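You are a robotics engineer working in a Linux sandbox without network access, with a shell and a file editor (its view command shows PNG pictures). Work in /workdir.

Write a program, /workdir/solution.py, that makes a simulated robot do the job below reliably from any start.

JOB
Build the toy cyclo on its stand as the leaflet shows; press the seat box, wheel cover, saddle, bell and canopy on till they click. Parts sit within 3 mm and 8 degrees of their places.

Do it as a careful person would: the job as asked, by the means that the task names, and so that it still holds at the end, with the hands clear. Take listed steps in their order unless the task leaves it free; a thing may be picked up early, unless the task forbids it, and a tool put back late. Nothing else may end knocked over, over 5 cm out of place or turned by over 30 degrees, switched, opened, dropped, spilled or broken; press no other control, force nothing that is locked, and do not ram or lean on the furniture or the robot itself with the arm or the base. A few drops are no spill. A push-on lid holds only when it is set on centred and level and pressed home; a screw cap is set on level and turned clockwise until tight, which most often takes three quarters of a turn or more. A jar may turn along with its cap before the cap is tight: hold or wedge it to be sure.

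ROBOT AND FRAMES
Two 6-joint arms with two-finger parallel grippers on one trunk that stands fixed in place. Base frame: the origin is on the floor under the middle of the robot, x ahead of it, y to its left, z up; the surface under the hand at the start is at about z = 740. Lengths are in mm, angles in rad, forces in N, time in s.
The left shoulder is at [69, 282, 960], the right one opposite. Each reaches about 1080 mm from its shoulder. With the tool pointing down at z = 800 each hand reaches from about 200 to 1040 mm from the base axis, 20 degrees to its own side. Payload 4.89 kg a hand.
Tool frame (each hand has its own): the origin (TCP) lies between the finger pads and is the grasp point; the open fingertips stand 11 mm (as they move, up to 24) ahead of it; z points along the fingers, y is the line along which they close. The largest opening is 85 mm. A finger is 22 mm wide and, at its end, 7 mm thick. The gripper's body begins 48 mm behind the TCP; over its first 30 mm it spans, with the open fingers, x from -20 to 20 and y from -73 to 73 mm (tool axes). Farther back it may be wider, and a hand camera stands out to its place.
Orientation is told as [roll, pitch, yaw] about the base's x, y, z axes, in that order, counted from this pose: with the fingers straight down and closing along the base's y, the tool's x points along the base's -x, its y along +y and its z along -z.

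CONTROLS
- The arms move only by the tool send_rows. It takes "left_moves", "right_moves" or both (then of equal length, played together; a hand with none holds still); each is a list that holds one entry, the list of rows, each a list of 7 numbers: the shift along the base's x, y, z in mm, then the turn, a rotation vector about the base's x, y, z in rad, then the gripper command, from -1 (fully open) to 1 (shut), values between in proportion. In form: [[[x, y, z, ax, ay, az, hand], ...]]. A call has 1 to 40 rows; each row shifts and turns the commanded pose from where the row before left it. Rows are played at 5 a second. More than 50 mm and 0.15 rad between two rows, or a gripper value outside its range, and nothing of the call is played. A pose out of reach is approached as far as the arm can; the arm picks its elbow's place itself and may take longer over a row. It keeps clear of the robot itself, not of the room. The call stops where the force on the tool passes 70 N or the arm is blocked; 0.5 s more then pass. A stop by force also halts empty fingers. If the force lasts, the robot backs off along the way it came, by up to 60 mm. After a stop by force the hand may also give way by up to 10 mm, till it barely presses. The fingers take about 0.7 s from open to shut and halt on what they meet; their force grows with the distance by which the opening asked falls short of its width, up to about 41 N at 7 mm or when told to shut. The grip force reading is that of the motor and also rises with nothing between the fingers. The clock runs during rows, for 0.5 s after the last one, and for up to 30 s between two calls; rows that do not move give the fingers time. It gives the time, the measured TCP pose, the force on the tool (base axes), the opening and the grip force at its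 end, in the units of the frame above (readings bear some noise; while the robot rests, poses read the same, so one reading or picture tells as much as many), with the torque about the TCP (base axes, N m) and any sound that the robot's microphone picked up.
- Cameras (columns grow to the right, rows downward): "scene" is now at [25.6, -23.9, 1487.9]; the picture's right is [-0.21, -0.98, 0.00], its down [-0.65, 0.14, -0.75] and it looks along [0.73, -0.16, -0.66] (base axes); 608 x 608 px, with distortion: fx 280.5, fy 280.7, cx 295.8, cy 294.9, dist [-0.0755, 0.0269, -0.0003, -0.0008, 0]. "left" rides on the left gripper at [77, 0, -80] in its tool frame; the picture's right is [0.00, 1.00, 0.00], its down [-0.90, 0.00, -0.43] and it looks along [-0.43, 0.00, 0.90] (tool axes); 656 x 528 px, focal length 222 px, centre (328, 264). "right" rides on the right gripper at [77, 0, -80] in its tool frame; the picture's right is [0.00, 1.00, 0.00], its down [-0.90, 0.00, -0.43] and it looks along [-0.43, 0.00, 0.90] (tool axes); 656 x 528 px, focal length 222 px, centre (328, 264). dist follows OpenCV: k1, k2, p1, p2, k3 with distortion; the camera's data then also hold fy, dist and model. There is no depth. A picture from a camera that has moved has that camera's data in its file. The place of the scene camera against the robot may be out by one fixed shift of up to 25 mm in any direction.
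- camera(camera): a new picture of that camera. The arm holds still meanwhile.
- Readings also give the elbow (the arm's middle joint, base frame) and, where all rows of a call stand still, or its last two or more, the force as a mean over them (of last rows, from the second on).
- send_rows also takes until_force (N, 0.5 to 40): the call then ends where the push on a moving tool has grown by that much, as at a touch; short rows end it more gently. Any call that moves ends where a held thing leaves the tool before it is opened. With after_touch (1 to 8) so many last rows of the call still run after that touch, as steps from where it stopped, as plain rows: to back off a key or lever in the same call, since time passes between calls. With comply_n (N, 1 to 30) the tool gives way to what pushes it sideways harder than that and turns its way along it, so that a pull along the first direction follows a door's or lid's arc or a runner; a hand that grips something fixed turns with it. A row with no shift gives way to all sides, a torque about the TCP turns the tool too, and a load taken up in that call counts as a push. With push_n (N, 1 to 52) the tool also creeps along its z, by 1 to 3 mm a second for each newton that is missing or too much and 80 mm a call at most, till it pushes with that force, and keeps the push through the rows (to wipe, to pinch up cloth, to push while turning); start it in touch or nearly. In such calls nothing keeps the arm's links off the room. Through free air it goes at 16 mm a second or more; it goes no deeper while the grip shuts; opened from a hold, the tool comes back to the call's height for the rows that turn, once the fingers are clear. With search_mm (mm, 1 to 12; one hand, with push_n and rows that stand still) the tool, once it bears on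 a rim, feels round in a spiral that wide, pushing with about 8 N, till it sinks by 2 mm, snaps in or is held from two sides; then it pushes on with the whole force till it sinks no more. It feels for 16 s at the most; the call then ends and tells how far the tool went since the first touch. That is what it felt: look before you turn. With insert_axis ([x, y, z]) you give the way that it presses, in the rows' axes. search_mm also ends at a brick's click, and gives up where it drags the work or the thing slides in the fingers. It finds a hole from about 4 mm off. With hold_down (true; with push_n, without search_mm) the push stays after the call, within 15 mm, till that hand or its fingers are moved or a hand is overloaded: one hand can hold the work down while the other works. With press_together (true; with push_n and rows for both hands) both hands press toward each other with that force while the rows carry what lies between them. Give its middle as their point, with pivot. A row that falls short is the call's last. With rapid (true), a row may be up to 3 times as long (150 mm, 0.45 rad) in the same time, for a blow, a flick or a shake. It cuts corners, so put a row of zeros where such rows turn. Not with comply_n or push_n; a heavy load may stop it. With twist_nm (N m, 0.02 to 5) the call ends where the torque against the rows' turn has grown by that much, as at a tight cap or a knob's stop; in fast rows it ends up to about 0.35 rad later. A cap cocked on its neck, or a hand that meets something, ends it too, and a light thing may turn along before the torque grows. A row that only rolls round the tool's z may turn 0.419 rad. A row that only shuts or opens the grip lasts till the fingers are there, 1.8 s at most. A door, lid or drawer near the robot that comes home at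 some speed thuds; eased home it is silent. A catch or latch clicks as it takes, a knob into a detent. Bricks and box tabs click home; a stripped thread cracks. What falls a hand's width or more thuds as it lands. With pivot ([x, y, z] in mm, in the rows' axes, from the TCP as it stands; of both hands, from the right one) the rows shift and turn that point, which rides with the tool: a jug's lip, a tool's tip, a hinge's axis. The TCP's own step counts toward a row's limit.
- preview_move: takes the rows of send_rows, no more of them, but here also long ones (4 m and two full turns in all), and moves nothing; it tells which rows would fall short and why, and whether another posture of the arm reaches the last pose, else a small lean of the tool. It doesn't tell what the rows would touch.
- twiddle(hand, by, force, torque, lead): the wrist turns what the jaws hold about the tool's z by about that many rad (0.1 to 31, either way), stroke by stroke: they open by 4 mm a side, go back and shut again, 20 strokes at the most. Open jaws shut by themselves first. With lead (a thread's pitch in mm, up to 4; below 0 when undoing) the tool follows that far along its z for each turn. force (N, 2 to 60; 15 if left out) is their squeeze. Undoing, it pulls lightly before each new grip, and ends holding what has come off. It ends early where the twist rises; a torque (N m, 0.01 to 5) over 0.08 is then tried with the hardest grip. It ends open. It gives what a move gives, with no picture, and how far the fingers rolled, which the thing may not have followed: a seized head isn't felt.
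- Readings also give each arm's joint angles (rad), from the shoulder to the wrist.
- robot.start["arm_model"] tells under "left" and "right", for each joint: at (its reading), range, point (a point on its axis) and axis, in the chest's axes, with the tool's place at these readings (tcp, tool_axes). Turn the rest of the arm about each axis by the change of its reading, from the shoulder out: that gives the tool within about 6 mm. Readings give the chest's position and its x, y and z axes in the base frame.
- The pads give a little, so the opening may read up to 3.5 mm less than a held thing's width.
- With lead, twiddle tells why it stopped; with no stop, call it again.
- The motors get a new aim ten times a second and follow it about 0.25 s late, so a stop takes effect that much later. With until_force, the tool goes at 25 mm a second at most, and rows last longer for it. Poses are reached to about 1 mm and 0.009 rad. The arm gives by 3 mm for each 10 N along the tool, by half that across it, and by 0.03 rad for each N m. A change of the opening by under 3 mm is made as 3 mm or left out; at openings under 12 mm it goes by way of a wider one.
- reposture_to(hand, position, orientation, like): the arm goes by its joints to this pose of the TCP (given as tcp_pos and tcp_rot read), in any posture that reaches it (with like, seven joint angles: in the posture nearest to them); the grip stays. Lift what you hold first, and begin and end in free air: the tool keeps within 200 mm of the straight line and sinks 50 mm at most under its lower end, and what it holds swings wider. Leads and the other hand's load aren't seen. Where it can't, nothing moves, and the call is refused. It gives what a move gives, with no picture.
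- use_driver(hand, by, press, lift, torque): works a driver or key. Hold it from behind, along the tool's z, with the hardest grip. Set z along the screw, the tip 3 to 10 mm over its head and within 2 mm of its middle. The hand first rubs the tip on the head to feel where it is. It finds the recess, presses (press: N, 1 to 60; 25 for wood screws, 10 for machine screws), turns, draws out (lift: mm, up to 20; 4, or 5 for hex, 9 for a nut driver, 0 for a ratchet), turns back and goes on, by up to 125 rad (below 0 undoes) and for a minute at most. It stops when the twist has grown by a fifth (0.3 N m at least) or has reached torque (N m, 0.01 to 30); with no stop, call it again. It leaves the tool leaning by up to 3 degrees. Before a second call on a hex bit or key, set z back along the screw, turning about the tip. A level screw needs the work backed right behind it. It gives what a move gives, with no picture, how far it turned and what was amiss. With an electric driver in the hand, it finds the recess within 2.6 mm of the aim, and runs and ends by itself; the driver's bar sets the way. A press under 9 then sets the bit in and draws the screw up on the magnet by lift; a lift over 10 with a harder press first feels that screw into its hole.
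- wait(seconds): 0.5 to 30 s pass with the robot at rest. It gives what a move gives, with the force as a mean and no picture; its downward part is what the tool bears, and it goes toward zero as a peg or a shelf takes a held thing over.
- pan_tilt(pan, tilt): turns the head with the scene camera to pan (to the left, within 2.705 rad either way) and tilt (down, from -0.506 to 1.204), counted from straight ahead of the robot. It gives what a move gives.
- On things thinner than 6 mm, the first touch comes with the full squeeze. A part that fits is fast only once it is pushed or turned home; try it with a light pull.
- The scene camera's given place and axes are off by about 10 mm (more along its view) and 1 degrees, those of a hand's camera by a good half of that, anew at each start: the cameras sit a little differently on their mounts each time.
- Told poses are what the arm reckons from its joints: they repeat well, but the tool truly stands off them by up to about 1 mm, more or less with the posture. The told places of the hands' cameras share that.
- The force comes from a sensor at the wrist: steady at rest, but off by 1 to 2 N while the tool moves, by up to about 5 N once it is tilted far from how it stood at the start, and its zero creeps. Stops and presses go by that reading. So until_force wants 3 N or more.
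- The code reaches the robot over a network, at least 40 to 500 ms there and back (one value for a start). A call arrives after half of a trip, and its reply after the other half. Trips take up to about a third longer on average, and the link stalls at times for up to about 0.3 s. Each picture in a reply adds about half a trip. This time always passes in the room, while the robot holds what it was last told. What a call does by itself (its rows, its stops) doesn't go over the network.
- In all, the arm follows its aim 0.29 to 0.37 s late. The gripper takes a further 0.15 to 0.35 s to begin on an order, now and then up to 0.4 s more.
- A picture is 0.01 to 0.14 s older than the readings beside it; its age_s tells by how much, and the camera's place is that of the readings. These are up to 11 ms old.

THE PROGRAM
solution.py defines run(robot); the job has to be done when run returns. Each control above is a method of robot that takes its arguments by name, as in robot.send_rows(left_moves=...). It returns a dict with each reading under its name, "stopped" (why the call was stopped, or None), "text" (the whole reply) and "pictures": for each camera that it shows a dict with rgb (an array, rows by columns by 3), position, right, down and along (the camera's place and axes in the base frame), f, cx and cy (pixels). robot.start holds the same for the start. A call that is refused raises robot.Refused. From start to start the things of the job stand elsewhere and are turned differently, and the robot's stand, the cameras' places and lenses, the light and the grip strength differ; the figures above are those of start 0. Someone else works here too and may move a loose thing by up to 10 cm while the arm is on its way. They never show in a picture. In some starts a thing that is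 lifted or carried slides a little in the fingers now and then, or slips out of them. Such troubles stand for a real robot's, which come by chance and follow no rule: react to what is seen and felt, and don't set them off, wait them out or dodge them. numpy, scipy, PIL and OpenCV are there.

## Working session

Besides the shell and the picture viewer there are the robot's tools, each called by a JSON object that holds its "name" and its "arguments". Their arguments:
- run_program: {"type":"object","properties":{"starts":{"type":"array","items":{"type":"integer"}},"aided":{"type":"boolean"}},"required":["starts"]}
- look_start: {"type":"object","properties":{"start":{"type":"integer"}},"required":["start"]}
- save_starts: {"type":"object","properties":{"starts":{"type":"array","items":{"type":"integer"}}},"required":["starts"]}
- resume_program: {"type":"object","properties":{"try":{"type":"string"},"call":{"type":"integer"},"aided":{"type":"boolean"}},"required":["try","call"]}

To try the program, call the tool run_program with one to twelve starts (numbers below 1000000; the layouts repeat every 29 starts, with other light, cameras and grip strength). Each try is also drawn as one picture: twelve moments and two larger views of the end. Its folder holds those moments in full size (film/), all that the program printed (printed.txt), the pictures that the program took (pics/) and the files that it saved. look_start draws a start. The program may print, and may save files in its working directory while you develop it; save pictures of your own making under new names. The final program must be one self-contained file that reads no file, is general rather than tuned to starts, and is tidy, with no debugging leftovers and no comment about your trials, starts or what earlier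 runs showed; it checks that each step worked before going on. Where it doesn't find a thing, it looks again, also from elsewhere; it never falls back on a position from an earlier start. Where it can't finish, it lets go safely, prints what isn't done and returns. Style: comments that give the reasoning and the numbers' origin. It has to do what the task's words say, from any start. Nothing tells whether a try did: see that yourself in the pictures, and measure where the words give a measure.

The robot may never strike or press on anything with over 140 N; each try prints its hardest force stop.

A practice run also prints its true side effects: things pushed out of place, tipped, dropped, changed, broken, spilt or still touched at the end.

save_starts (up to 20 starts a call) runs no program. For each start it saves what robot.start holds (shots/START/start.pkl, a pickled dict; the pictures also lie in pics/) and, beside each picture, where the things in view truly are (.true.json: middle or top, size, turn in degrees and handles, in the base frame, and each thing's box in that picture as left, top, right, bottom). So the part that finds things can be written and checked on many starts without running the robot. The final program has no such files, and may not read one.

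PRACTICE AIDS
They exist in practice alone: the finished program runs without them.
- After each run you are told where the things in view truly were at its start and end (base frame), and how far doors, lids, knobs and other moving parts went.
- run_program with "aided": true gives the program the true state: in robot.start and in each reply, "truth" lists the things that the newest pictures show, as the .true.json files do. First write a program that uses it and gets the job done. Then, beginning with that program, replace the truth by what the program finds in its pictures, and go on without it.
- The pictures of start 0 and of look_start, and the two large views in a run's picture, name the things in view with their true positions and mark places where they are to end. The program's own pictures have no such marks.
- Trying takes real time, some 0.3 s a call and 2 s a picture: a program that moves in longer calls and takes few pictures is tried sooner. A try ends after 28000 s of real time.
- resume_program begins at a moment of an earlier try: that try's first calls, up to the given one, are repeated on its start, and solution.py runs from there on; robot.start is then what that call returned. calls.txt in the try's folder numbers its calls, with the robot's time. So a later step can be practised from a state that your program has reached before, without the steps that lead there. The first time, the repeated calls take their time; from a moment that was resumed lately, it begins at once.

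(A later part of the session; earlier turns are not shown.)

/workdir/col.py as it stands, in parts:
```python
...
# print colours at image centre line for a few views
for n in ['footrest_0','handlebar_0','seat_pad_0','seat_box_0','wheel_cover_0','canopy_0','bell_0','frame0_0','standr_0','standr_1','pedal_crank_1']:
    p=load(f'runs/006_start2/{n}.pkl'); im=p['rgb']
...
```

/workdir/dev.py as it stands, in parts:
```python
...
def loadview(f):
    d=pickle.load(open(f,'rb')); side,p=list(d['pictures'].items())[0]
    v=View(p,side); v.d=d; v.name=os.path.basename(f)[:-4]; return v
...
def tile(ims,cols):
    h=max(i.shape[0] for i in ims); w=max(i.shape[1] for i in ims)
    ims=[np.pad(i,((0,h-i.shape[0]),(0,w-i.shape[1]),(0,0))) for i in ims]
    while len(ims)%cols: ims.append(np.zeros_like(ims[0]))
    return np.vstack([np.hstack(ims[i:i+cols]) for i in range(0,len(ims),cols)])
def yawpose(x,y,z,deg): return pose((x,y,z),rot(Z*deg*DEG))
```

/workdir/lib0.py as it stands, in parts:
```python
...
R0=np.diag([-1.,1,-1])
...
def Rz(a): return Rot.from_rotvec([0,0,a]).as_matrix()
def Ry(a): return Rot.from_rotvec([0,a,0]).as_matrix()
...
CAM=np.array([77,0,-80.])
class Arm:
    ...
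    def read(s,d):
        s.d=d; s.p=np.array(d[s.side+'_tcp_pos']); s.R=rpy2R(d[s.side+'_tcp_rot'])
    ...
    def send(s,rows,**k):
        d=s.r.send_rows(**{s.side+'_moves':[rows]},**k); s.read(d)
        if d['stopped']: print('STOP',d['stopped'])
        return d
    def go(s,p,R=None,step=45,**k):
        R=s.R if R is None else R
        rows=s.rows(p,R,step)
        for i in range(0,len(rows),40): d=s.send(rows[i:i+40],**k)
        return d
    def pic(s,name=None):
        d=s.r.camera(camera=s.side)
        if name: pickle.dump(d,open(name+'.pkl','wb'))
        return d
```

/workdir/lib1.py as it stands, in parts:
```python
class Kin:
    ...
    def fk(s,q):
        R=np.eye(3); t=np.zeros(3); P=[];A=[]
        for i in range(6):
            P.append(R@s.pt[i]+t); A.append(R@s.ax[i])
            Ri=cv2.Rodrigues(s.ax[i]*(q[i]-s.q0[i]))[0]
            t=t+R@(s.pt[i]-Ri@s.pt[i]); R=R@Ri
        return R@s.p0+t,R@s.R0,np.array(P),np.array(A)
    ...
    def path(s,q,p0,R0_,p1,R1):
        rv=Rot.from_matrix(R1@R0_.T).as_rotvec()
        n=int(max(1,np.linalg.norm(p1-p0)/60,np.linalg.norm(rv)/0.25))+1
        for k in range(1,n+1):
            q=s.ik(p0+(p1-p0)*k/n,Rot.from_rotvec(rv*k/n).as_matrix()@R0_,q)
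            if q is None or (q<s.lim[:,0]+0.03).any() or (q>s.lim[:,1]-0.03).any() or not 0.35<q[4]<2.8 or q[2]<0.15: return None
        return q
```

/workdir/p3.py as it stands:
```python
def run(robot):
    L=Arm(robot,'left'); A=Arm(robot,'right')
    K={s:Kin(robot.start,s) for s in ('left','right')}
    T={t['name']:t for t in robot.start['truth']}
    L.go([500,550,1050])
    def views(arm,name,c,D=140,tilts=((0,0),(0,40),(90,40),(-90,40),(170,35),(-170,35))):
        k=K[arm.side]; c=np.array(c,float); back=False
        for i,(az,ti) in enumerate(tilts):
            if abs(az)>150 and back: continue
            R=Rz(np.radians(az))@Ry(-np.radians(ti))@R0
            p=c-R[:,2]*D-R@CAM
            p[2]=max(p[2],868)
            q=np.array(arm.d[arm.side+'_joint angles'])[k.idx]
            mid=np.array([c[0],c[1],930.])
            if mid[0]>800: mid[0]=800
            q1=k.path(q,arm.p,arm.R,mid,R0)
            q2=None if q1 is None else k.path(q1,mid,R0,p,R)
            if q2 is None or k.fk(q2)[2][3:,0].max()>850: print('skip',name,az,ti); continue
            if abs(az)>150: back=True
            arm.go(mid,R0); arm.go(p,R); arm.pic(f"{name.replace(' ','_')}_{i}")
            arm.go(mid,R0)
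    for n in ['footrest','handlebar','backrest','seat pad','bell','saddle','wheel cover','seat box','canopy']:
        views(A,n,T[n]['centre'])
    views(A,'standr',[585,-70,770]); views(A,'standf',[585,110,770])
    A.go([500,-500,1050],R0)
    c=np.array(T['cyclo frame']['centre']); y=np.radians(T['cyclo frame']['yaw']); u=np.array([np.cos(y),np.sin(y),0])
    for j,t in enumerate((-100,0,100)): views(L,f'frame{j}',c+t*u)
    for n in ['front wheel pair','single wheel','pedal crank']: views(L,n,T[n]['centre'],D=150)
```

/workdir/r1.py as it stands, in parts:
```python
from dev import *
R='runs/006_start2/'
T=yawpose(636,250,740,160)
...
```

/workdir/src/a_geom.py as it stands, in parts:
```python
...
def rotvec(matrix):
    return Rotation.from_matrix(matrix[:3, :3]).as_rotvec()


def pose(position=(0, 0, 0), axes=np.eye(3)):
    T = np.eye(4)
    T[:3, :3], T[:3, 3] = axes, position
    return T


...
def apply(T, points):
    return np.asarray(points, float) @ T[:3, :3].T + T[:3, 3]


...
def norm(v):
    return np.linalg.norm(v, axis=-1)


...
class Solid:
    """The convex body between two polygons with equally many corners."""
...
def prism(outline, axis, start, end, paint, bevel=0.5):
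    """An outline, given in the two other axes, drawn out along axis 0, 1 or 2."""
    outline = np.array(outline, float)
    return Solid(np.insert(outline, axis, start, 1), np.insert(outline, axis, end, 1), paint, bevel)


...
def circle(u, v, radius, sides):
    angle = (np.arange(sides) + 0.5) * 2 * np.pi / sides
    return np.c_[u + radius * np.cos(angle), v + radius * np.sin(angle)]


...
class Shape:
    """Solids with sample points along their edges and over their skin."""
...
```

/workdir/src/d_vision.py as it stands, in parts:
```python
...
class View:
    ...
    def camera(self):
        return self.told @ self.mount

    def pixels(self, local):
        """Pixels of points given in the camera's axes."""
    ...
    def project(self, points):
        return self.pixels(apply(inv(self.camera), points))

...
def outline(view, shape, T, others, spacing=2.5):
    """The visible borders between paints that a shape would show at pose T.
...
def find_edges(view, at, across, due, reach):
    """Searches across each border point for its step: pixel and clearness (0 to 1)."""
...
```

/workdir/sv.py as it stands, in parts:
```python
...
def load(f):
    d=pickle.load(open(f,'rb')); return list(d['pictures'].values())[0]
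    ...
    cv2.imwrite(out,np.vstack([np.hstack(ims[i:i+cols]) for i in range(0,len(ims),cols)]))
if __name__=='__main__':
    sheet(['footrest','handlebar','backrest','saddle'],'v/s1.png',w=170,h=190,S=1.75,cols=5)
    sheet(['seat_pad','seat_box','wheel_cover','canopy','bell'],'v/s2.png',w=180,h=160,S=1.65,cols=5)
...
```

View /workdir/v/a.png

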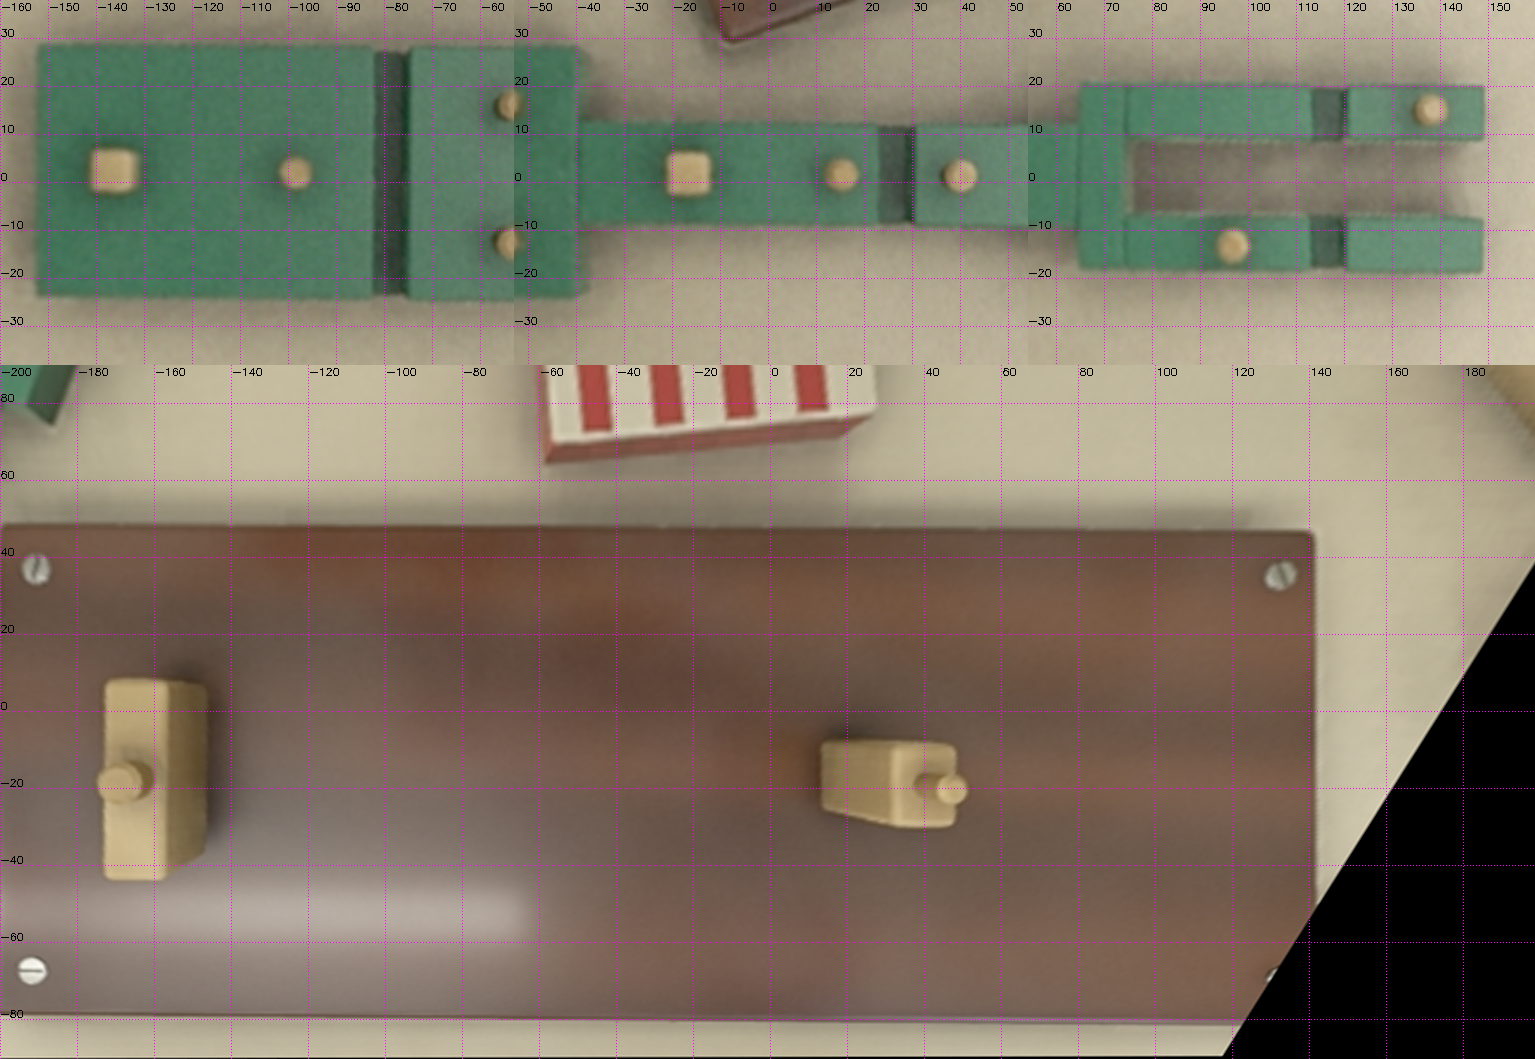

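```bash
cd /workdir; cat > models.py <<'E'
from dev import *
def peg(x,y,z,r,h,ch=1.5,tip=1.2):
    return [rod(2,x,y,r,z,z+h-ch,'wood',0), Solid(np.insert(circle(x,y,r,16),2,z+h-ch,1),np.insert(circle(x,y,r-tip,16),2,z+h,1),'wood',0)]
def sq(x,y,z,a,h): return [box(x-a,x+a,y-a,y+a,z,z+h,'wood',0.8)]
P={}; B={}
def model(name,**p):
    def deco(f): P[name]=p; B[name]=f; return f
    return deco
class NS:
    def __init__(s,d): s.__dict__.update(d)
@model('cyclo frame',x0=-73,w=27,h=17,x1=39,ws=10,x2=143,x3=153,wf=19,wi=8,x4=230,g=3.7,gz=9,gc=105,gr=195,pf=-58,pa=-20,pb=24,pby=14,ph=62,s1=93,s2=118,c1=175,c2=216,cy=14,r=3,hp=9,a=4,hs=8)
def _(p):
    G='green'; S=[]
    def bar(x0,x1,y0,y1,gx):
        S.extend([box(x0,gx-p.g,y0,y1,0,p.h,G),box(gx-p.g,gx+p.g,y0,y1,0,p.gz,G),box(gx+p.g,x1,y0,y1,0,p.h,G)])
    bar(p.x0,p.x1,-p.w,p.w,0); bar(p.x1,p.x2,-p.ws,p.ws,p.gc); S.append(box(p.x2,p.x3,-p.wf,p.wf,0,p.h,G))
    bar(p.x3,p.x4,p.wi,p.wf,p.gr); bar(p.x3,p.x4,-p.wf,-p.wi,p.gr)
    for x,y in [(p.pa,0),(p.pb,p.pby),(p.pb,-p.pby),(p.s1,0),(p.s2,0),(p.c1,-p.cy),(p.c2,p.cy)]: S+=peg(x,y,p.h,p.r,p.hp)
    for x in (p.pf,p.ph): S+=sq(x,0,p.h,p.a,p.hs)
    return S
@model('stand',x0=-50,x1=295,w=65,h=10,fa=7,fw=22,H=42,xr=175,ra=7,rw=9,r1=5,r2=3.5,h1=8,h2=8,sx0=-40,sx1=285,sy=53,sr=4)
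def _(p):
    S=[box(p.x0,p.x1,-p.w,p.w,0,p.h,'brown',1.5),box(-p.fa,p.fa,-p.fw,p.fw,p.h,p.H,'wood',0.8),box(p.xr-p.ra,p.xr+p.ra,-p.rw,p.rw,p.h,p.H,'wood',0.8)]
    S+=peg(0,0,p.H,p.r1,p.h1)+peg(p.xr,0,p.H,p.r2,p.h2)
    S+=[rod(2,x,y,p.sr,p.h,p.h+0.8,'steel') for x in (p.sx0,p.sx1) for y in (-p.sy,p.sy)]
    return S
@model('seat pad',a=25,b=25,h=17)
def _(p): return [box(-p.a,p.a,-p.b,p.b,0,p.h,'red',1.5)]
@model('seat box',a=34,w=27,h=29,px=-9,bx=27,by=17,r=3,hp=9,s=4,hs=8)
def _(p): return [box(-p.a,p.a,-p.w,p.w,0,p.h,'wood')]+sq(p.px,0,p.h,p.s,p.hs)+peg(p.bx,p.by,p.h,p.r,p.hp)+peg(p.bx,-p.by,p.h,p.r,p.hp)
@model('backrest',a=7,w=27,h=80,cx=-12,cw=22,c0=25,c1=68,py=15,px=0,r=3,hp=9)
def _(p): return [box(-p.a,p.a,-p.w,p.w,0,p.h,'wood'),box(p.cx,-p.a,-p.cw,p.cw,p.c0,p.c1,'red',1.5)]+peg(p.px,p.py,p.h,p.r,p.hp)+peg(p.px,-p.py,p.h,p.r,p.hp)
@model('handlebar',a=10,b=10,h=80,z=70,bx=0,rb=4,rg=5,g0=26,g1=42,r=3,hp=9)
def _(p): return [box(-p.a,p.a,-p.b,p.b,0,p.h,'yellow',1.0),rod(1,p.bx,p.z,p.rb,-p.g0,p.g0,'steel'),rod(1,p.bx,p.z,p.rg,p.g0,p.g1,'black'),rod(1,p.bx,p.z,p.rg,-p.g1,-p.g0,'black')]+peg(0,0,p.h,p.r,p.hp)
@model('bell',r=9,h=12,r1=7.5,h1=14.8,r2=4.5,h2=16)
def _(p):
    ring=lambda r,z: np.insert(circle(0,0,r,24),2,z,1)
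    return [Solid(ring(p.r,0),ring(p.r,p.h),'gold',0),Solid(ring(p.r,p.h),ring(p.r1,p.h1),'gold',0),Solid(ring(p.r1,p.h1),ring(p.r2,p.h2),'gold',0)]
@model('canopy',a=41,w=27,h=19,hr=15,t=3,s0=-30,sp=18,sw=4,sy=26,ar=41,wr=27)
def _(p):
    return [box(-p.a,p.a,-p.w,p.w,p.hr,p.h,'cream'),box(-p.ar,p.ar,-p.wr,p.wr,0,p.hr,'red')]+[box(p.s0+k*p.sp-p.sw,p.s0+k*p.sp+p.sw,-p.sy,p.sy,p.h,p.h+0.1,'red',0) for k in range(4)]
@model('footrest',a=16,w=27,h=14,x0=-16,x1=-10,x2=-19,z2=40,x3=-24,z3=38,w2=27)
def _(p): return [box(-p.a,p.a,-p.w,p.w,0,p.h,'grey'),prism([(p.x0,p.h),(p.x1,p.h),(p.x2,p.z2),(p.x3,p.z3)],1,-p.w2,p.w2,'grey')]
@model('wheel cover',R=47.3,zc=-4.5,w=23.5,t=3,Rs=46.5,a0=0.42)
def _(p):
    a=np.arcsin(-p.zc/p.R); an=np.linspace(a,np.pi-a,21); o=np.c_[p.R*np.cos(an),p.zc+p.R*np.sin(an)]
    an=np.linspace(p.a0,np.pi-p.a0,17); o2=np.c_[p.Rs*np.cos(an),p.zc+p.Rs*np.sin(an)]
    return [prism(o,1,p.w-p.t,p.w,'blue',0),prism(o,1,-p.w,-p.w+p.t,'blue',0),prism(o2,1,-p.w+p.t,p.w-p.t,'blue',0)]
@model('saddle',a=18,w=10,h=14,r=5,z0=56,z1=68,xn=-24,wn=5,xm=8,wm=15,xb=15,wb=13,xe=20,we=7,px=0)
def _(p):
    o=[(p.xn,p.wn),(p.xm,p.wm),(p.xb,p.wb),(p.xe,p.we)]; o=o+[(x,-y) for x,y in o[::-1]]
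    return [box(-p.a,p.a,-p.w,p.w,0,p.h,'wood'),rod(2,p.px,0,p.r,p.h,p.z0,'wood',0),prism(o,2,p.z0,p.z1,'brown',1.5)]
def wheel(p,y):
    return [rod(1,0,0,p.R,y-p.t,y+p.t,'black',1.5,48),rod(1,0,0,p.Ri,y-p.t-0.05,y+p.t+0.05,'cream',0,48),rod(1,0,0,p.rh,y-p.th,y+p.th,'red')]
@model('single wheel',R=40,Ri=35,t=5,rh=6,th=6,r=3,l=20)
def _(p): return wheel(p,0)+[rod(1,0,0,p.r,-p.l,p.l,'steel')]
@model('front wheel pair',R=40,Ri=35,t=5,rh=6,th=6,r=3,y=50,rs=5.5,ys=28)
def _(p): return wheel(p,p.y)+wheel(p,-p.y)+[rod(1,0,0,p.r,-p.ys,p.ys,'steel'),rod(1,0,0,p.rs,p.ys,p.y-p.th,'wood'),rod(1,0,0,p.rs,-p.y+p.th,-p.ys,'wood')]
@model('pedal crank',R=14,y0=12,y1=18,r=3,px=14,pa=6,ph=3,y2=34)
def _(p): return [rod(1,0,0,p.R,p.y0,p.y1,'orange',0.5,32),rod(1,0,0,p.R,-p.y1,-p.y0,'orange',0.5,32),rod(1,0,0,p.r,-p.y0,p.y0,'steel'),box(-p.px-p.pa,-p.px+p.pa,p.y1,p.y2,-p.ph,p.ph,'black',1),box(p.px-p.pa,p.px+p.pa,-p.y2,-p.y1,-p.ph,p.ph,'black',1)]
@model('rack',w=20,y0=-115,y1=145,h=4,a=12,H=50,yc=-85,bc=8,ys=12,bs=4,yp=105,dp=19,bp=5,g=4,hz=43)
def _(p):
    S=[box(-p.w,p.w,p.y0,p.y1,0,p.h,'wood')]
    for y,b in [(p.yc,p.bc),(p.ys,p.bs),(-p.ys,p.bs),(p.yp-p.dp,p.bp),(p.yp+p.dp,p.bp)]:
        S+=[box(-p.a,p.a,y-b,y+b,p.h,p.hz,'wood'),box(-p.a,-p.g,y-b,y+b,p.hz,p.H,'wood'),box(p.g,p.a,y-b,y+b,p.hz,p.H,'wood')]
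    return S
def solids(n,p=None): return B[n](NS(p or P[n]))
def draw(v,bodies,k,S=3,pad=12,meas=None):
    sh,T=bodies[k]; pts,ac,due,idx=outline(v,sh,T,bodies[:k]+bodies[k+1:])
    px=v.project(apply(T,sh.corners)); lo=np.clip(px.min(0)-pad,0,None).astype(int); hi=np.minimum(px.max(0)+pad,[656,528]).astype(int)
    im=cv2.resize(v.rgb[lo[1]:hi[1],lo[0]:hi[0],::-1],None,fx=S,fy=S,interpolation=cv2.INTER_CUBIC).clip(0,255)
    im=(255*(im/255)**0.7).astype('u1')
    for q in (v.project(apply(T,pts))-lo+0.5)*S-0.5: cv2.circle(im,tuple(np.round(q*16).astype(int)),14,(255,0,255),-1,cv2.LINE_AA,4)
    return im
def fitto(im,w,h):
    s=min(w/im.shape[1],h/im.shape[0]); return cv2.resize(im,None,fx=s,fy=s,interpolation=cv2.INTER_AREA if s<1 else cv2.INTER_CUBIC)
E
cat > ba.py <<'E'
from models import *
R='runs/006_start2/'
V={os.path.basename(f)[:-4]:loadview(f) for f in sorted(glob.glob(R+'*.pkl'))}
def init():
    T={'cyclo frame':yawpose(636,250,740,160)@pose((-78.5,0,0)),'stand':yawpose(568,172,740,-90),'seat pad':yawpose(767,-204,740,173),'seat box':yawpose(419,-15,740,-161),
    'backrest':yawpose(679,-193,740,127)@pose((2.5,0,0)),'handlebar':yawpose(536,-268,740,-103),'bell':yawpose(711,-298,740,0),'canopy':yawpose(684,39,740,-84),
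    'footrest':yawpose(598,-207,740,-82)@pose((4,0,0)),'wheel cover':yawpose(446,-347,740,-156),'saddle':yawpose(638,-408,753,-30)@pose((0,0,0),rot(X*np.pi/2))@pose((2,0,-34)),
    'rack':yawpose(610,426,740,-90)}
    for n,x in [('front wheel pair',715),('single wheel',610),('pedal crank',525)]: T[n]=yawpose(x,426-(x>700)*1.5,786,-90)@pose((0,0,0),rot(Y*15*DEG))
    return dict(T=T,P=P,cam={'left':np.zeros(9),'right':np.zeros(9)})
def setcam(st):
    for v in V.values():
        c=st['cam'][v.side]; v.mount=pose(c[3:6],rot(c[:3]))@getattr(v,'own',np.eye(4)); v.f=np.array([221.9,221.9])*(1+c[6]); 
def own(n): 
    k={'cyclo frame':'frame','stand':'stand','rack':'single'}.get(n,n.replace(' ','_')); return [v for m,v in V.items() if m.startswith(k)]
def bodies(st): return [(Shape(solids(n,st['P'][n])),T) for n,T in st['T'].items()]
def show(st,names,out,w=310,h=300,cols=5,sel=slice(0,5)):
    setcam(st); bd=bodies(st); N=list(st['T'])
    cv2.imwrite(out,tile([fitto(draw(v,bd,N.index(n)),w,h) for n in names for v in own(n)[sel]],cols))
if __name__=='__main__':
    st=init(); show(st,['footrest','saddle','pedal crank','stand','wheel cover','backrest','seat box','canopy','rack','handlebar'],'v/a.png',cols=6,w=260,h=250,sel=slice(0,3))
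E
python3 ba.py
```

```text
(no output)
```

View /workdir/v/a.png

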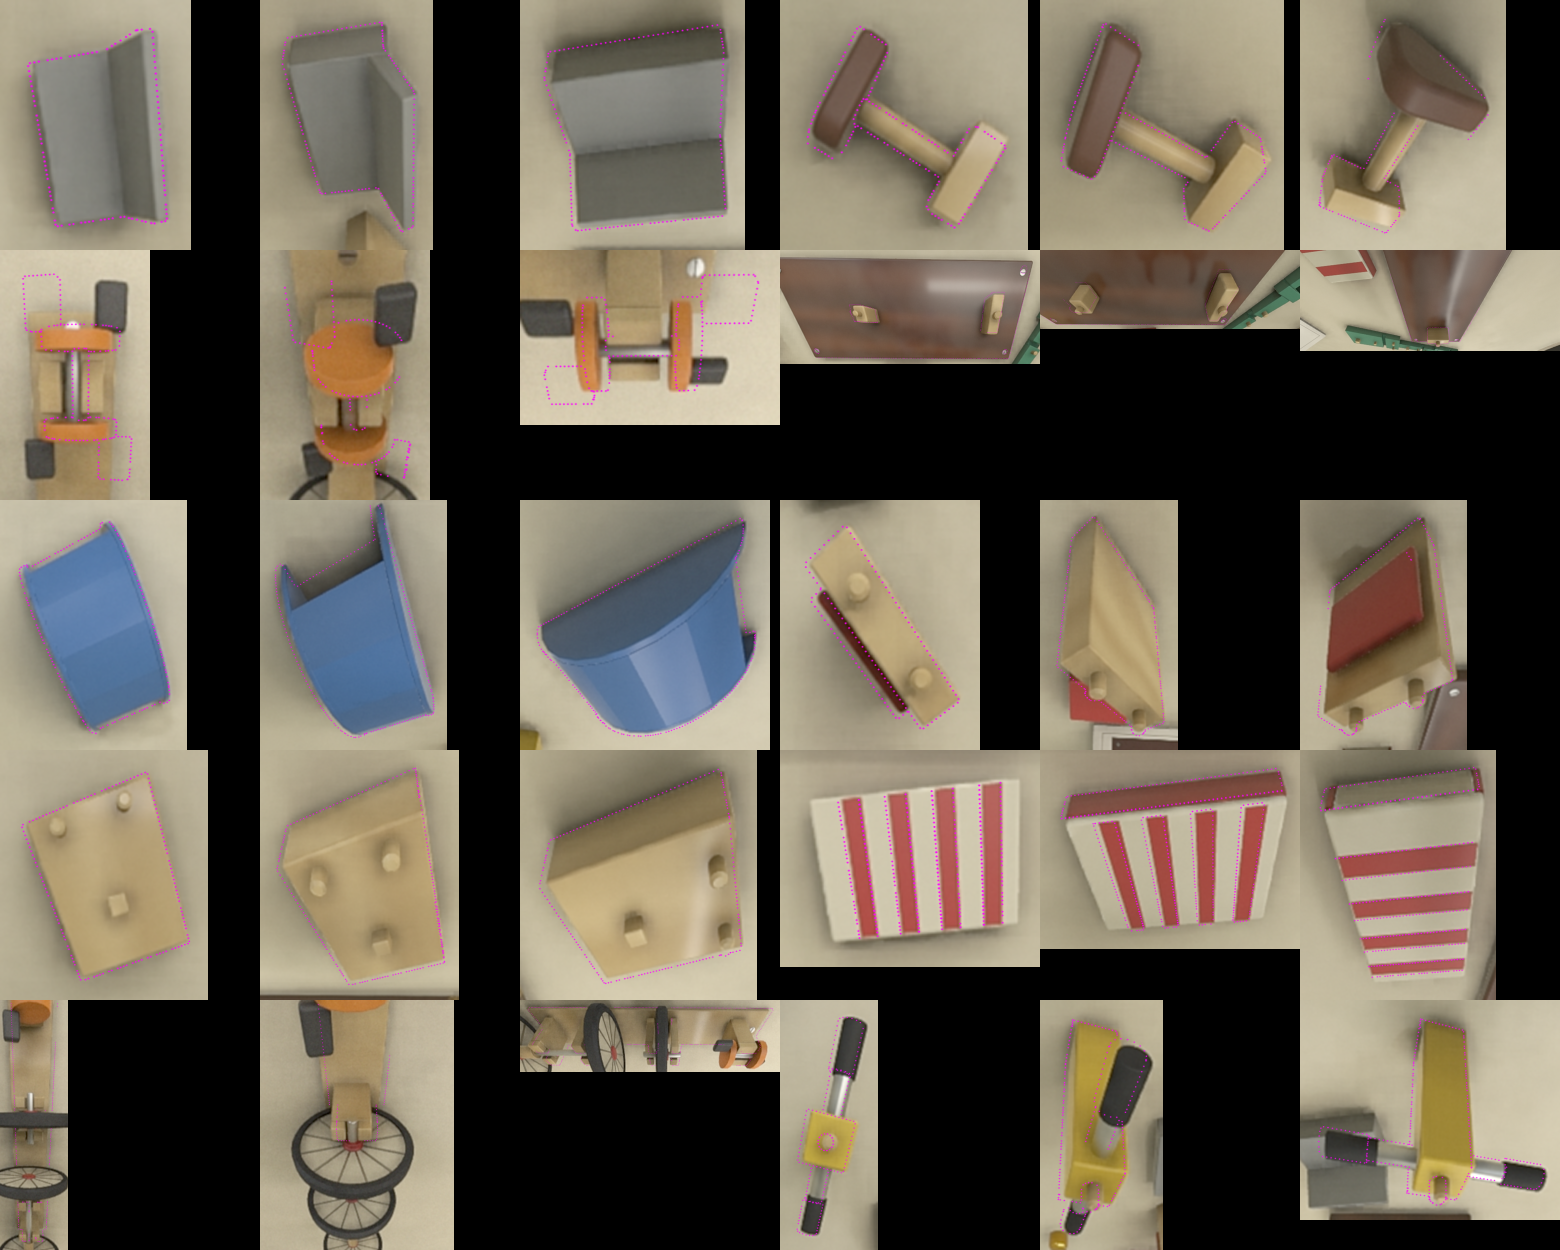

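```bash
cd /workdir; python3 - <<'E'
s=open('models.py').read()
s=s.replace("box(-p.px-p.pa,-p.px+p.pa,p.y1,p.y2,-p.ph,p.ph,'black',1),box(p.px-p.pa,p.px+p.pa,-p.y2,-p.y1,-p.ph,p.ph,'black',1)","box(p.px-p.pa,p.px+p.pa,p.y1,p.y2,-p.ph,p.ph,'black',1),box(-p.px-p.pa,-p.px+p.pa,-p.y2,-p.y1,-p.ph,p.ph,'black',1)")
s=s.replace("box(-p.ar,p.ar,-p.wr,p.wr,0,p.hr,'red')]","box(-p.ar,p.ar,p.wr-p.t,p.wr,0,p.hr,'red'),box(-p.ar,p.ar,-p.wr,-p.wr+p.t,0,p.hr,'red'),box(-p.ar,-p.ar+p.t,-p.wr+p.t,p.wr-p.t,0,p.hr,'red'),box(p.ar-14,p.ar,-p.wr+p.t,p.wr-p.t,0,p.hr,'cream')]")
s=s.replace("Rs=46.5,a0=0.42","Rs=46.5,a0=0.55")
open('models.py','w').write(s)
E
cat > ba2.py <<'E'
from ba import *
FREE6={'saddle','front wheel pair','single wheel','pedal crank'}
def step(st,reach,shapefit,sig=0.5,ownfit=False,maxd=260,only=None):
    setcam(st); bd=bodies(st); N=list(st['T'])
    col={}; n=0; prior=[]; cur=[]
    def add(key,sd,val=None):
        nonlocal n; col[key]=n; n+=len(sd); prior.extend(sd); cur.extend(np.zeros(len(sd)) if val is None else val)
    for s in ('left','right'): add(('cam',s),[0.05]*3+[20]*3+[st.get('fsd',0.02)])
    add('z',[5])
    D={}
    for k,nm in enumerate(N):
        add(('T',nm),[0.3,0.3,0.3,30,30,30] if nm in FREE6 else [1e-6,1e-6,0.3 if nm!='bell' else 1e-6,30,30,1e-4])
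        keys=list(st['P'][nm]); add(('P',nm),[(0.5 if shapefit else 1e-6)*(0.03 if q=='a0' else 1) for q in keys])
        if shapefit:
            D[nm]=np.array([(np.vstack([s.corners for s in solids(nm,{**st['P'][nm],q:st['P'][nm][q]+0.01})])-bd[k][0].corners)/0.01 for q in keys])
    for m,v in V.items():
        o=getattr(v,'own',np.eye(4)); add(('v',m),[0.0015]*3+[0.4]*3 if ownfit else [1e-7]*6,np.r_[rotvec(o),o[:3,3]])
    H=np.zeros((n,n)); g=np.zeros(n); res={}
    for m,v in V.items():
        v.hand=[(HM,v.told)]
        for k,nm in enumerate(N):
            if only and nm not in only: continue
            sh,T=bd[k]
            if norm(apply(T,sh.middle)-v.camera[:3,3])-sh.radius>maxd: continue
            pts,ac,due,idx=outline(v,sh,T,bd[:k]+bd[k+1:])
            W=apply(T,pts); L=apply(inv(v.camera),W); ok=norm(L)<maxd
            if ok.sum()<8: continue
            pts,ac,due,idx,W,L=pts[ok],ac[ok],due[ok],idx[ok],W[ok],L[ok]
            at=v.pixels(L); fd,cl=find_edges(v,at,ac,due,reach); r=dot(fd-at,ac)
            gl=np.c_[ac*v.f/L[:,2:],-dot(ac*v.f,L[:,:2])/L[:,2]**2]; gw=gl@v.camera[:3,:3].T
            Jc=np.c_[-np.cross(L,gl),-gl]
            blocks=[(col['cam',v.side],np.c_[Jc,dot(ac,at-v.centre)]),(col['v',m],Jc),(col['T',nm],np.c_[np.cross(W-T[:3,3],gw),gw]),(col['z'],gw[:,2:])]
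            if shapefit:
                e=sh.edge_ends[idx]; a,b=e[:,0].astype(int),e[:,1].astype(int)
                d=D[nm][:,a]*(1-e[:,2:])+D[nm][:,b]*e[:,2:]
                blocks.append((col['P',nm],dot(d,gw@T[:3,:3]).T))
            J=np.hstack([b for _,b in blocks]); c=np.concatenate([np.arange(b.shape[1])+o for o,b in blocks])
            w=cl**2/(1+(r/sig)**2)/sig**2*0.3
            H[np.ix_(c,c)]+=(J.T*w)@J; g[c]+=J.T@(w*r); res.setdefault(nm,[]).append(r)
    pr=1/np.array(prior)**2; dx=np.linalg.solve(H+np.diag(pr),g-pr*np.array(cur))
    for s in ('left','right'):
        c=st['cam'][s]; d=dx[col['cam',s]:][:7]; M=pose(c[3:6],rot(c[:3]))@pose(d[3:6],rot(d[:3])); c[:3]=rotvec(M); c[3:6]=M[:3,3]; c[6]+=d[6]
    for nm in N:
        d=dx[col['T',nm]:][:6]; T=st['T'][nm]; st['T'][nm]=pose(T[:3,3]+d[3:]+Z*dx[col['z']],rot(d[:3])@T[:3,:3])
        for i,q in enumerate(st['P'][nm]): st['P'][nm][q]+=dx[col['P',nm]+i]
    for m,v in V.items():
        d=dx[col['v',m]:][:6]; v.own=getattr(v,'own',np.eye(4))@pose(d[3:],rot(d[:3]))
    st['own']={m:v.own for m,v in V.items()}
    print(' '.join(f"{nm[:6]}:{np.median(abs(np.concatenate(r))):.2f}" for nm,r in res.items()),flush=True)
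# crude mask of the open gripper, in camera axes
def _m(px): 
    r=np.c_[(np.array(px)-[328,264])/221.9,np.ones(len(px))]; return Solid(r*20,r*22,'hand')
HM=Shape([_m([(-20,540),(215,290),(270,290),(270,540)]),_m([(676,540),(450,290),(395,290),(395,540)]),_m([(200,540),(200,415),(450,415),(450,540)])],step=10)
def report(st):
    for s,c in st['cam'].items(): print(s,np.round(c[:3],4),np.round(c[3:6],2),round(c[6],4))
    for nm,p in st['P'].items():
        T=st['T'][nm]; print(nm,np.round(T[:3,3],1),np.round(Rotation.from_matrix(T[:3,:3]).as_euler('xyz',degrees=True),1),'\n   ',','.join(f'{k}={x:.2f}' for k,x in p.items()))
if __name__=='__main__':
    st=init(); st['fsd']=1e-6
    for reach,sf,sig in [(12,0,4),(10,0,3),(8,0,2),(6,1,2),(5,1,1.5),(5,1,1),(4,1,1),(4,1,0.7),(3,1,0.5),(3,1,0.5)]: step(st,reach,sf,sig)
    st['fsd']=0.02
    for i in range(4): step(st,2.5,1,0.4,True)
    report(st); pickle.dump(st,open('st.pkl','wb'))
E
time python3 ba2.py | tail -36
```

```text
stand:0.34 seat p:0.16 backre:0.30 bell:0.21 footre:0.34 canopy:0.18 saddle:0.30 handle:0.27 cyclo :0.29 wheel :0.18 rack:0.35 front :0.43 single:0.42 pedal :0.33 seat b:0.28
stand:0.28 seat p:0.11 backre:0.25 bell:0.19 footre:0.24 canopy:0.12 saddle:0.25 handle:0.19 cyclo :0.19 wheel :0.13 rack:0.29 front :0.37 single:0.35 pedal :0.25 seat b:0.20
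stand:0.26 seat p:0.11 backre:0.25 bell:0.18 footre:0.25 canopy:0.11 saddle:0.24 handle:0.18 cyclo :0.17 wheel :0.12 rack:0.28 front :0.35 single:0.34 pedal :0.23 seat b:0.20
stand:0.24 seat p:0.11 backre:0.25 bell:0.17 footre:0.26 canopy:0.12 saddle:0.24 handle:0.17 cyclo :0.17 wheel :0.12 rack:0.28 front :0.33 single:0.34 pedal :0.23 seat b:0.20
left [-0.0046  0.0047 -0.001 ] [ 1.95 -0.75 -1.93] -0.0012
right [-0.0072  0.0066 -0.0039] [-1.97 -0.18 -1.58] -0.0005
cyclo frame [708.3 223.9 740. ] [ -0.    0.  159.7] 
    x0=-74.67,w=26.73,h=15.62,x1=37.87,ws=10.76,x2=142.36,x3=152.04,wf=19.76,wi=8.21,x4=227.86,g=3.82,gz=7.46,gc=105.12,gr=195.19,pf=-56.94,pa=-19.97,pb=24.07,pby=14.00,ph=62.12,s1=93.14,s2=117.17,c1=175.20,c2=215.14,cy=13.94,r=3.08,hp=9.48,a=3.91,hs=10.27
stand [569.9 172.1 740. ] [ -0.  -0. -90.] 
    x0=-48.93,x1=294.24,w=64.10,h=11.90,fa=6.60,fw=21.84,H=43.62,xr=171.97,ra=6.66,rw=8.71,r1=4.67,r2=3.08,h1=9.41,h2=9.43,sx0=-38.07,sx1=283.00,sy=52.05,sr=3.53
seat pad [ 766.9 -203.9  740. ] [  0.    0.  173.3] 
    a=24.77,b=24.74,h=16.47
seat box [418.7 -15.4 740. ] [   0.     0.  -161.1] 
    a=33.72,w=26.71,h=27.44,px=-9.00,bx=25.80,by=16.26,r=2.41,hp=8.73,s=4.00,hs=8.00
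backrest [ 676.9 -191.5  740. ] [  0.    0.  127.5] 
    a=6.84,w=26.81,h=79.58,cx=-11.59,cw=22.48,c0=22.13,c1=65.76,py=13.99,px=0.04,r=3.00,hp=9.23
handlebar [ 536.  -267.6  740. ] [   0.    -0.  -102.6] 
    a=9.74,b=9.74,h=79.64,z=71.88,bx=-0.03,rb=4.03,rg=4.85,g0=24.13,g1=41.92,r=3.06,hp=9.03
bell [ 710.8 -297.6  740. ] [-0. -0. -0.] 
    r=8.74,h=10.68,r1=8.63,h1=13.62,r2=4.67,h2=16.30
canopy [684.4  38.6 740. ] [ -0.   -0.  -84.4] 
    a=41.02,w=26.89,h=19.06,hr=15.92,t=2.92,s0=-29.98,sp=18.00,sw=3.88,sy=25.91,ar=40.84,wr=26.81
footrest [ 598.5 -210.7  740. ] [ -0.   0. -82.] 
    a=15.93,w=26.77,h=15.74,x0=-15.68,x1=-9.21,x2=-19.30,z2=40.07,x3=-23.71,z3=36.94,w2=26.73
wheel cover [ 446.2 -347.1  740. ] [   0.    -0.  -156.1] 
    R=47.08,zc=-5.17,w=23.32,t=2.60,Rs=47.36,a0=0.59
saddle [ 656.1 -380.   752.9] [ 89.7  -9.8 -30.2] 
    a=18.80,w=9.99,h=13.61,r=4.98,z0=56.38,z1=67.19,xn=-23.70,wn=4.92,xm=8.46,wm=14.47,xb=15.39,wb=13.59,xe=19.23,we=8.63,px=-0.09
single wheel [610.1 425.8 785.7] [  0.1  10.4 -90. ] 
    R=39.63,Ri=33.50,t=4.46,rh=5.91,th=7.08,r=2.90,l=19.89
front wheel pair [715.2 424.3 785.6] [  0.    9.1 -90. ] 
    R=39.66,Ri=33.53,t=4.47,rh=7.16,th=3.42,r=2.93,y=50.01,rs=5.75,ys=28.63
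pedal crank [525.  425.8 785.6] [  0.1 -14.7 -89.9] 
    R=13.68,y0=12.08,y1=18.01,r=2.82,px=14.05,pa=5.65,ph=2.46,y2=33.59
rack [610.1 425.1 740. ] [ -0.   0. -90.] 
    w=19.93,y0=-115.07,y1=144.93,h=3.39,a=11.82,H=49.52,yc=-85.22,bc=8.93,ys=12.92,bs=3.85,yp=104.93,dp=21.05,bp=4.79,g=2.92,hz=43.46
real	0m39.311s
user	0m47.614s
sys	0m0.857s
```

```bash
cd /workdir; cat > p4.py <<'E'
def opening(arm,w):
    arm.g=float(np.clip(1-2*w/85,-1,1)); d=arm.send([[0,0,0,0,0,0,arm.g]]*3); return d
def run(robot):
    L=Arm(robot,'left'); A=Arm(robot,'right')
    L.go([600,450,1050])
    # gripper from the side
    A.go([600,-120,1000],R0)
    for j,yaw in enumerate((90,0)):
        A.go([600,-120,1000],Rz(np.radians(yaw))@R0)
        Rl=Rz(np.radians(-75))@Ry(-np.radians(65))@R0
        c=np.array([600,-120,1035.])
        L.go([600,300,1100],Rl)
        L.go(c-Rl[:,2]*(215 if j==0 else 235)-Rl@CAM,Rl)
        for w in ((85,68,50,30,15,0) if j==0 else (85,30)):
            d=opening(A,w); print(w,d['right_grip_width'],d['right_finger_force'])
            L.pic(f'g{j}_{w}')
            if j==0: A.pic(f'own_{w}')
        L.go([600,300,1100],Rl)
    Rh=Rz(np.radians(50))@Ry(-np.radians(85))@R0
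    Rl=Rz(np.radians(-105))@Ry(-np.radians(85))@R0
    ph=np.array([620,-100,1050.])
    L.go([700,300,1150],Rl)
    parts={'seat_box':([418.7,-15.4,763],-161.1+180,54),'cover':([446.2,-347.1,770],-156.1+180,47),'canopy':([684.4,38.6,764],-84.4,54),'pad':([766.9,-203.9,764],173.3-180,50),
      'foot':([598.5,-210.7,764],-82,54),'back':([676.9,-191.5,810],127.5-180,54),'bar':([536,-267.6,822],-102.6+90,20),'bell':([710.8,-297.6,766],0,18)}
    for n,(p,yaw,w) in parts.items():
        R=Rz(np.radians(yaw))@R0; p=np.array(p,float)
        A.g=1-2*min(85,w+20)/85
        A.go([p[0],p[1],920],R); A.go(p+[0,0,30],R); A.go(p,R,step=15)
        d=opening(A,0); print(n,d['right_grip_width'],d['right_finger_force'],d['right_contact_force'],d['right_tcp_pos'])
        A.go([p[0],p[1],920],R); d=robot.wait(seconds=1); print('  ',d['right_grip_width'],d['right_contact_force'],d['right_ft_torque'])
        A.pic('held_'+n)
        A.go(ph,Rh)
        c=ph+Rh[:,2]*(p[2]-740)
        L.go(c-Rl[:,2]*150-Rl@CAM,Rl); L.pic('under_'+n)
        L.go([700,300,1150],Rl)
        A.go([p[0],p[1],920],R); A.go(p+[0,0,20],R); A.go(p,R,step=10); opening(A,min(85,w+20)); A.go([p[0],p[1],920],R)
    # frame with the left hand
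    A.go([600,-400,1050],R0); opening(A,85)
    y=np.radians(159.7); p=np.array([708.3+75*np.cos(y),223.9+75*np.sin(y),765]); R=Rz(y-np.pi)@R0
    L.g=0; L.go([p[0],p[1],950],R); L.go(p+[0,0,30],R); L.go(p,R,step=15); d=opening(L,0); print('frame',d['left_grip_width'],d['left_contact_force'],d['left_ft_torque'])
    L.go([p[0],p[1],950],R); d=robot.wait(seconds=1); print('  ',d['left_grip_width'],d['left_contact_force'],d['left_ft_torque']); L.pic('held_frame')
    Rh=Rz(np.radians(-50))@Ry(-np.radians(85))@R0; ph=np.array([620,100,1050.]); L.go([620,150,1050],R0); L.go(ph,Rh)
    Rl=Rz(np.radians(105))@Ry(-np.radians(85))@R0
    A.go([700,-300,1150],Rl)
    for k,t in enumerate((-50,0,110)):
        c=ph+Rh[:,2]*25+np.array([0,0,t]); A.go(c-Rl[:,2]*165-Rl@CAM,Rl); A.pic(f'under_frame{k}')
E
cat lib0.py lib1.py p4.py > solution.py; cat > chk.py <<'E'
exec(open('lib0.py').read()); exec(open('lib1.py').read())
d=pickle.load(open('shots/2/start.pkl','rb'))
def chk(side,seq):
    k=Kin(d,side); q=k.q0; p,R=k.fk(q)[:2]
    for p1,R1 in seq:
        p1=np.array(p1,float); q=k.path(q,p,R,p1,R1); p,R=p1,R1; print(side,p1,None if q is None else q.round(2))
        if q is None: return
r=np.radians
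Rl=Rz(r(-75))@Ry(-r(65))@R0; Rl2=Rz(r(-105))@Ry(-r(85))@R0; Rh=Rz(r(50))@Ry(-r(85))@R0
chk('left',[([600,300,1100],Rl),(np.array([600,-120,1035.])-Rl[:,2]*215-Rl@CAM,Rl),([700,300,1150],Rl2),([650,10,1130],Rl2)])
chk('right',[([620,-100,1050],Rh)])
E
python3 chk.py
```

```text
left [ 600.  300. 1100.] [-0.46  0.04  1.91  1.54  0.48 -2.02]
left [ 576.75547577  -33.25025457 1161.83916494] [ 0.22  0.2   1.86  2.84  0.64 -0.68]
left [ 700.  300. 1150.] None
right [ 620. -100. 1050.] [ 0.    0.54  2.14  4.12  0.71 -0.1 ]
```

```bash
cd /workdir; cat >> chk.py <<'E'
kl,kr=Kin(d,'left'),Kin(d,'right')
for x in (400,500,600):
  for y in (-100,0,100):
    for az,al,th,tl in ((70,-85,80,90),(60,-95,85,85),(75,-80,75,95),(85,-70,85,85)):
        Rh=Rz(r(az))@Ry(-r(th))@R0; Rl=Rz(r(al))@Ry(-r(tl))@R0; ph=np.array([x,y,1080.])
        a=kr.path(kr.q0,*kr.fk(kr.q0)[:2],ph,Rh); pl=ph+Rh[:,2]*40-Rl[:,2]*150-Rl@CAM
        b=kl.path(kl.q0,*kl.fk(kl.q0)[:2],pl+[0,100,0],Rl); b=None if b is None else kl.path(b,pl+[0,100,0],Rl,pl,Rl)
        if a is not None and b is not None: print(x,y,az,al,th,tl,a.round(1),b.round(1))
E
python3 chk.py
```

```text
left [ 600.  300. 1100.] [-0.46  0.04  1.91  1.54  0.48 -2.02]
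left [ 576.75547577  -33.25025457 1161.83916494] [ 0.22  0.2   1.86  2.84  0.64 -0.68]
left [ 700.  300. 1150.] None
right [ 620. -100. 1050.] [ 0.    0.54  2.14  4.12  0.71 -0.1 ]
500 100 60 -95 85 85 [ 0.5  0.5  2.1  4.   1.  -0.1] [-0.3  0.2  1.7  0.5  0.4 -2.9]
600 100 60 -95 85 85 [ 0.4  0.6  1.8  3.9  0.9 -0.1] [-0.3  0.4  1.4  0.4  0.4 -2.9]
```

```bash
cd /workdir; python3 - <<'E'
s=open('p4.py').read()
s=s.replace("Rh=Rz(np.radians(50))","Rh=Rz(np.radians(60))").replace("Rz(np.radians(-105))","Rz(np.radians(-93))").replace("ph=np.array([620,-100,1050.])","ph=np.array([600,100,1080.])").replace("[700,300,1150]","[620,380,1160]")
s=s.replace("Rh=Rz(np.radians(-50))","Rh=Rz(np.radians(-60))").replace("ph=np.array([620,100,1050.])","ph=np.array([600,-100,1080.])").replace("Rz(np.radians(105))","Rz(np.radians(93))").replace("A.go([700,-300,1150],Rl)","A.go([620,-400,1160],Rl)").replace("A.go([600,-400,1050],R0); opening","A.go([600,-550,1050],R0); opening")
s=s.replace("A.go(ph,Rh)","A.go([550,-100,1000],R0); A.go(ph,Rh)").replace("L.go([620,380,1160],Rl)\n        A.go([p[0]","L.go([620,380,1160],Rl); A.go([550,-100,1000],R0)\n        A.go([p[0]")
s=s.replace("L.g=0; L.go(","L.g=0; L.go([600,350,1050],R0); L.go(")
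open('p4.py','w').write(s)
E
cat lib0.py lib1.py p4.py > solution.py
```

```text
(no output)
```

{"name": "run_program", "arguments": {"starts": [2], "aided": true}}

```text
start 2: the program ran to its end; ended at 374 s after 196 calls; force stops 1, the hardest at 77 N; side effects: cyc frame is still touched; picture: runs/007_start2/film.png
truly, at the start (base frame, mm): cyclo frame middle [636.0, 250.0, 753.0], turned 160.0 degrees; front wheel pair middle [715.0, 424.0, 786.0], turned -90.0 degrees; pedal crank middle [525.0, 426.0, 786.0], turned -90.0 degrees; single wheel middle [610.0, 426.0, 786.0], turned -90.0 degrees; footrest middle [598.0, -207.0, 760.0], turned -82.0 degrees; handlebar middle [536.0, -268.0, 784.0], turned -103.0 degrees; seat pad middle [767.0, -204.0, 748.0], turned 173.0 degrees; backrest middle [679.0, -193.0, 784.0], turned 127.0 degrees; seat box middle [419.0, -15.0, 759.0], turned -161.0 degrees; wheel cover middle [446.0, -347.0, 761.0], turned -156.0 degrees; saddle middle [638.0, -408.0, 753.0], turned -30.0 degrees; bell middle [711.0, -298.0, 748.0], turned 36.0 degrees; canopy middle [684.0, 39.0, 749.0], turned -84.0 degrees; leaflet middle [927.0, -11.0, 873.0], turned -95.0 degrees
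truly, at the end (base frame, mm): cyclo frame middle [606.0, -110.0, 1076.0], turned 121.0 degrees; front wheel pair middle [715.0, 424.0, 786.0], turned -90.0 degrees; pedal crank middle [525.0, 426.0, 786.0], turned -90.0 degrees; single wheel middle [610.0, 426.0, 786.0], turned -90.0 degrees; footrest middle [612.0, -203.0, 760.0], turned -83.0 degrees; handlebar middle [535.0, -268.0, 784.0], turned -103.0 degrees; seat pad middle [767.0, -204.0, 748.0], turned 174.0 degrees; backrest middle [747.0, -286.0, 749.0], turned 135.0 degrees; seat box middle [419.0, -16.0, 759.0], turned -161.0 degrees; wheel cover middle [447.0, -348.0, 761.0], turned -156.0 degrees; saddle middle [638.0, -408.0, 753.0], turned -30.0 degrees; bell middle [699.0, -297.0, 748.0], turned 26.0 degrees; canopy middle [685.0, 39.0, 749.0], turned -85.0 degrees; leaflet middle [927.0, -11.0, 873.0], turned -95.0 degrees
85 85.2 0.0
68 68.4 0.1
50 50.4 0.0
30 30.4 0.1
15 15.1 0.1
0 0.0 23.5
85 84.8 0.1
30 30.4 0.2
seat_box 54.0 31.6 [0.2, 0.0, -0.5] [419.3, -16.2, 763.3]
   54.0 [-0.3, -1.1, -0.9] [0.17, -0.04, -0.01]
cover 46.8 31.5 [0.0, -0.1, -0.4] [446.2, -347.3, 769.8]
   46.8 [0.4, -0.8, -0.7] [0.12, 0.06, -0.01]
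canopy 54.0 32.0 [0.6, -0.9, -0.3] [684.0, 37.8, 763.8]
   54.0 [0.0, -0.5, -0.4] [0.09, 0.0, -0.02]
pad 49.9 31.8 [-0.1, -0.1, 0.3] [767.3, -205.1, 764.2]
   49.9 [0.0, -1.3, 0.0] [0.17, 0.01, -0.03]
STOP stopped in row 2 (right hand): the force on the tool passed its limit at 77 N (the readings are from after the stop); the commanded pose is now the measured one
foot 0.0 25.8 [-1.9, -0.7, 3.9] [603.1, -210.2, 779.8]
   0.0 [-0.5, -0.3, -1.2] [0.07, -0.08, -0.02]
back 0.0 22.2 [0.0, -1.4, 1.0] [676.8, -192.1, 810.8]
   0.0 [-0.2, -0.6, -0.5] [0.11, -0.04, -0.03]
bar 19.9 31.2 [-0.1, -0.8, 0.2] [536.6, -267.2, 821.9]
   19.9 [-0.2, -0.4, -1.8] [0.09, -0.03, 0.0]
STOP stopped in row 1 (right hand): the held thing left the tool; the commanded pose is now the measured one
bell 25.6 20.3 [0.5, -0.6, 0.4] [710.6, -297.4, 768.2]
   0.0 [0.6, -0.8, -0.6] [0.11, 0.08, 0.0]
frame 22.1 [0.2, 1.0, 4.0] [-0.03, 0.26, 0.04]
   22.1 [0.7, 0.0, -2.4] [0.01, 0.08, -0.02]
STOP stopped in row 11 (right hand): the arm was blocked; the commanded pose is now the measured one
```

```bash
cd /workdir; cat > r2.py <<'E'
from dev import *
R='runs/007_start2/'
def g(im): return (255*(im.clip(0,255)/255)**0.55).astype('u1')[:,:,::-1].copy()
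ims=[]
for n in ['seat_box','cover','canopy','pad','bar','frame0','frame1','frame2']:
    v=loadview(R+f'under_{n}.pkl'); ims.append(cv2.resize(g(v.rgb[50:280,213:443]),None,fx=1.65,fy=1.65,interpolation=cv2.INTER_CUBIC))
for n in ['seat_box','cover','bar','back']:
    v=loadview(R+f'held_{n}.pkl'); ims.append(cv2.resize(g(v.rgb[100:480,138:518]),None,fx=1,fy=1,interpolation=cv2.INTER_CUBIC))
cv2.imwrite('v/a.png',tile(ims,4))
E
python3 r2.py
```

```text
(no output)
```

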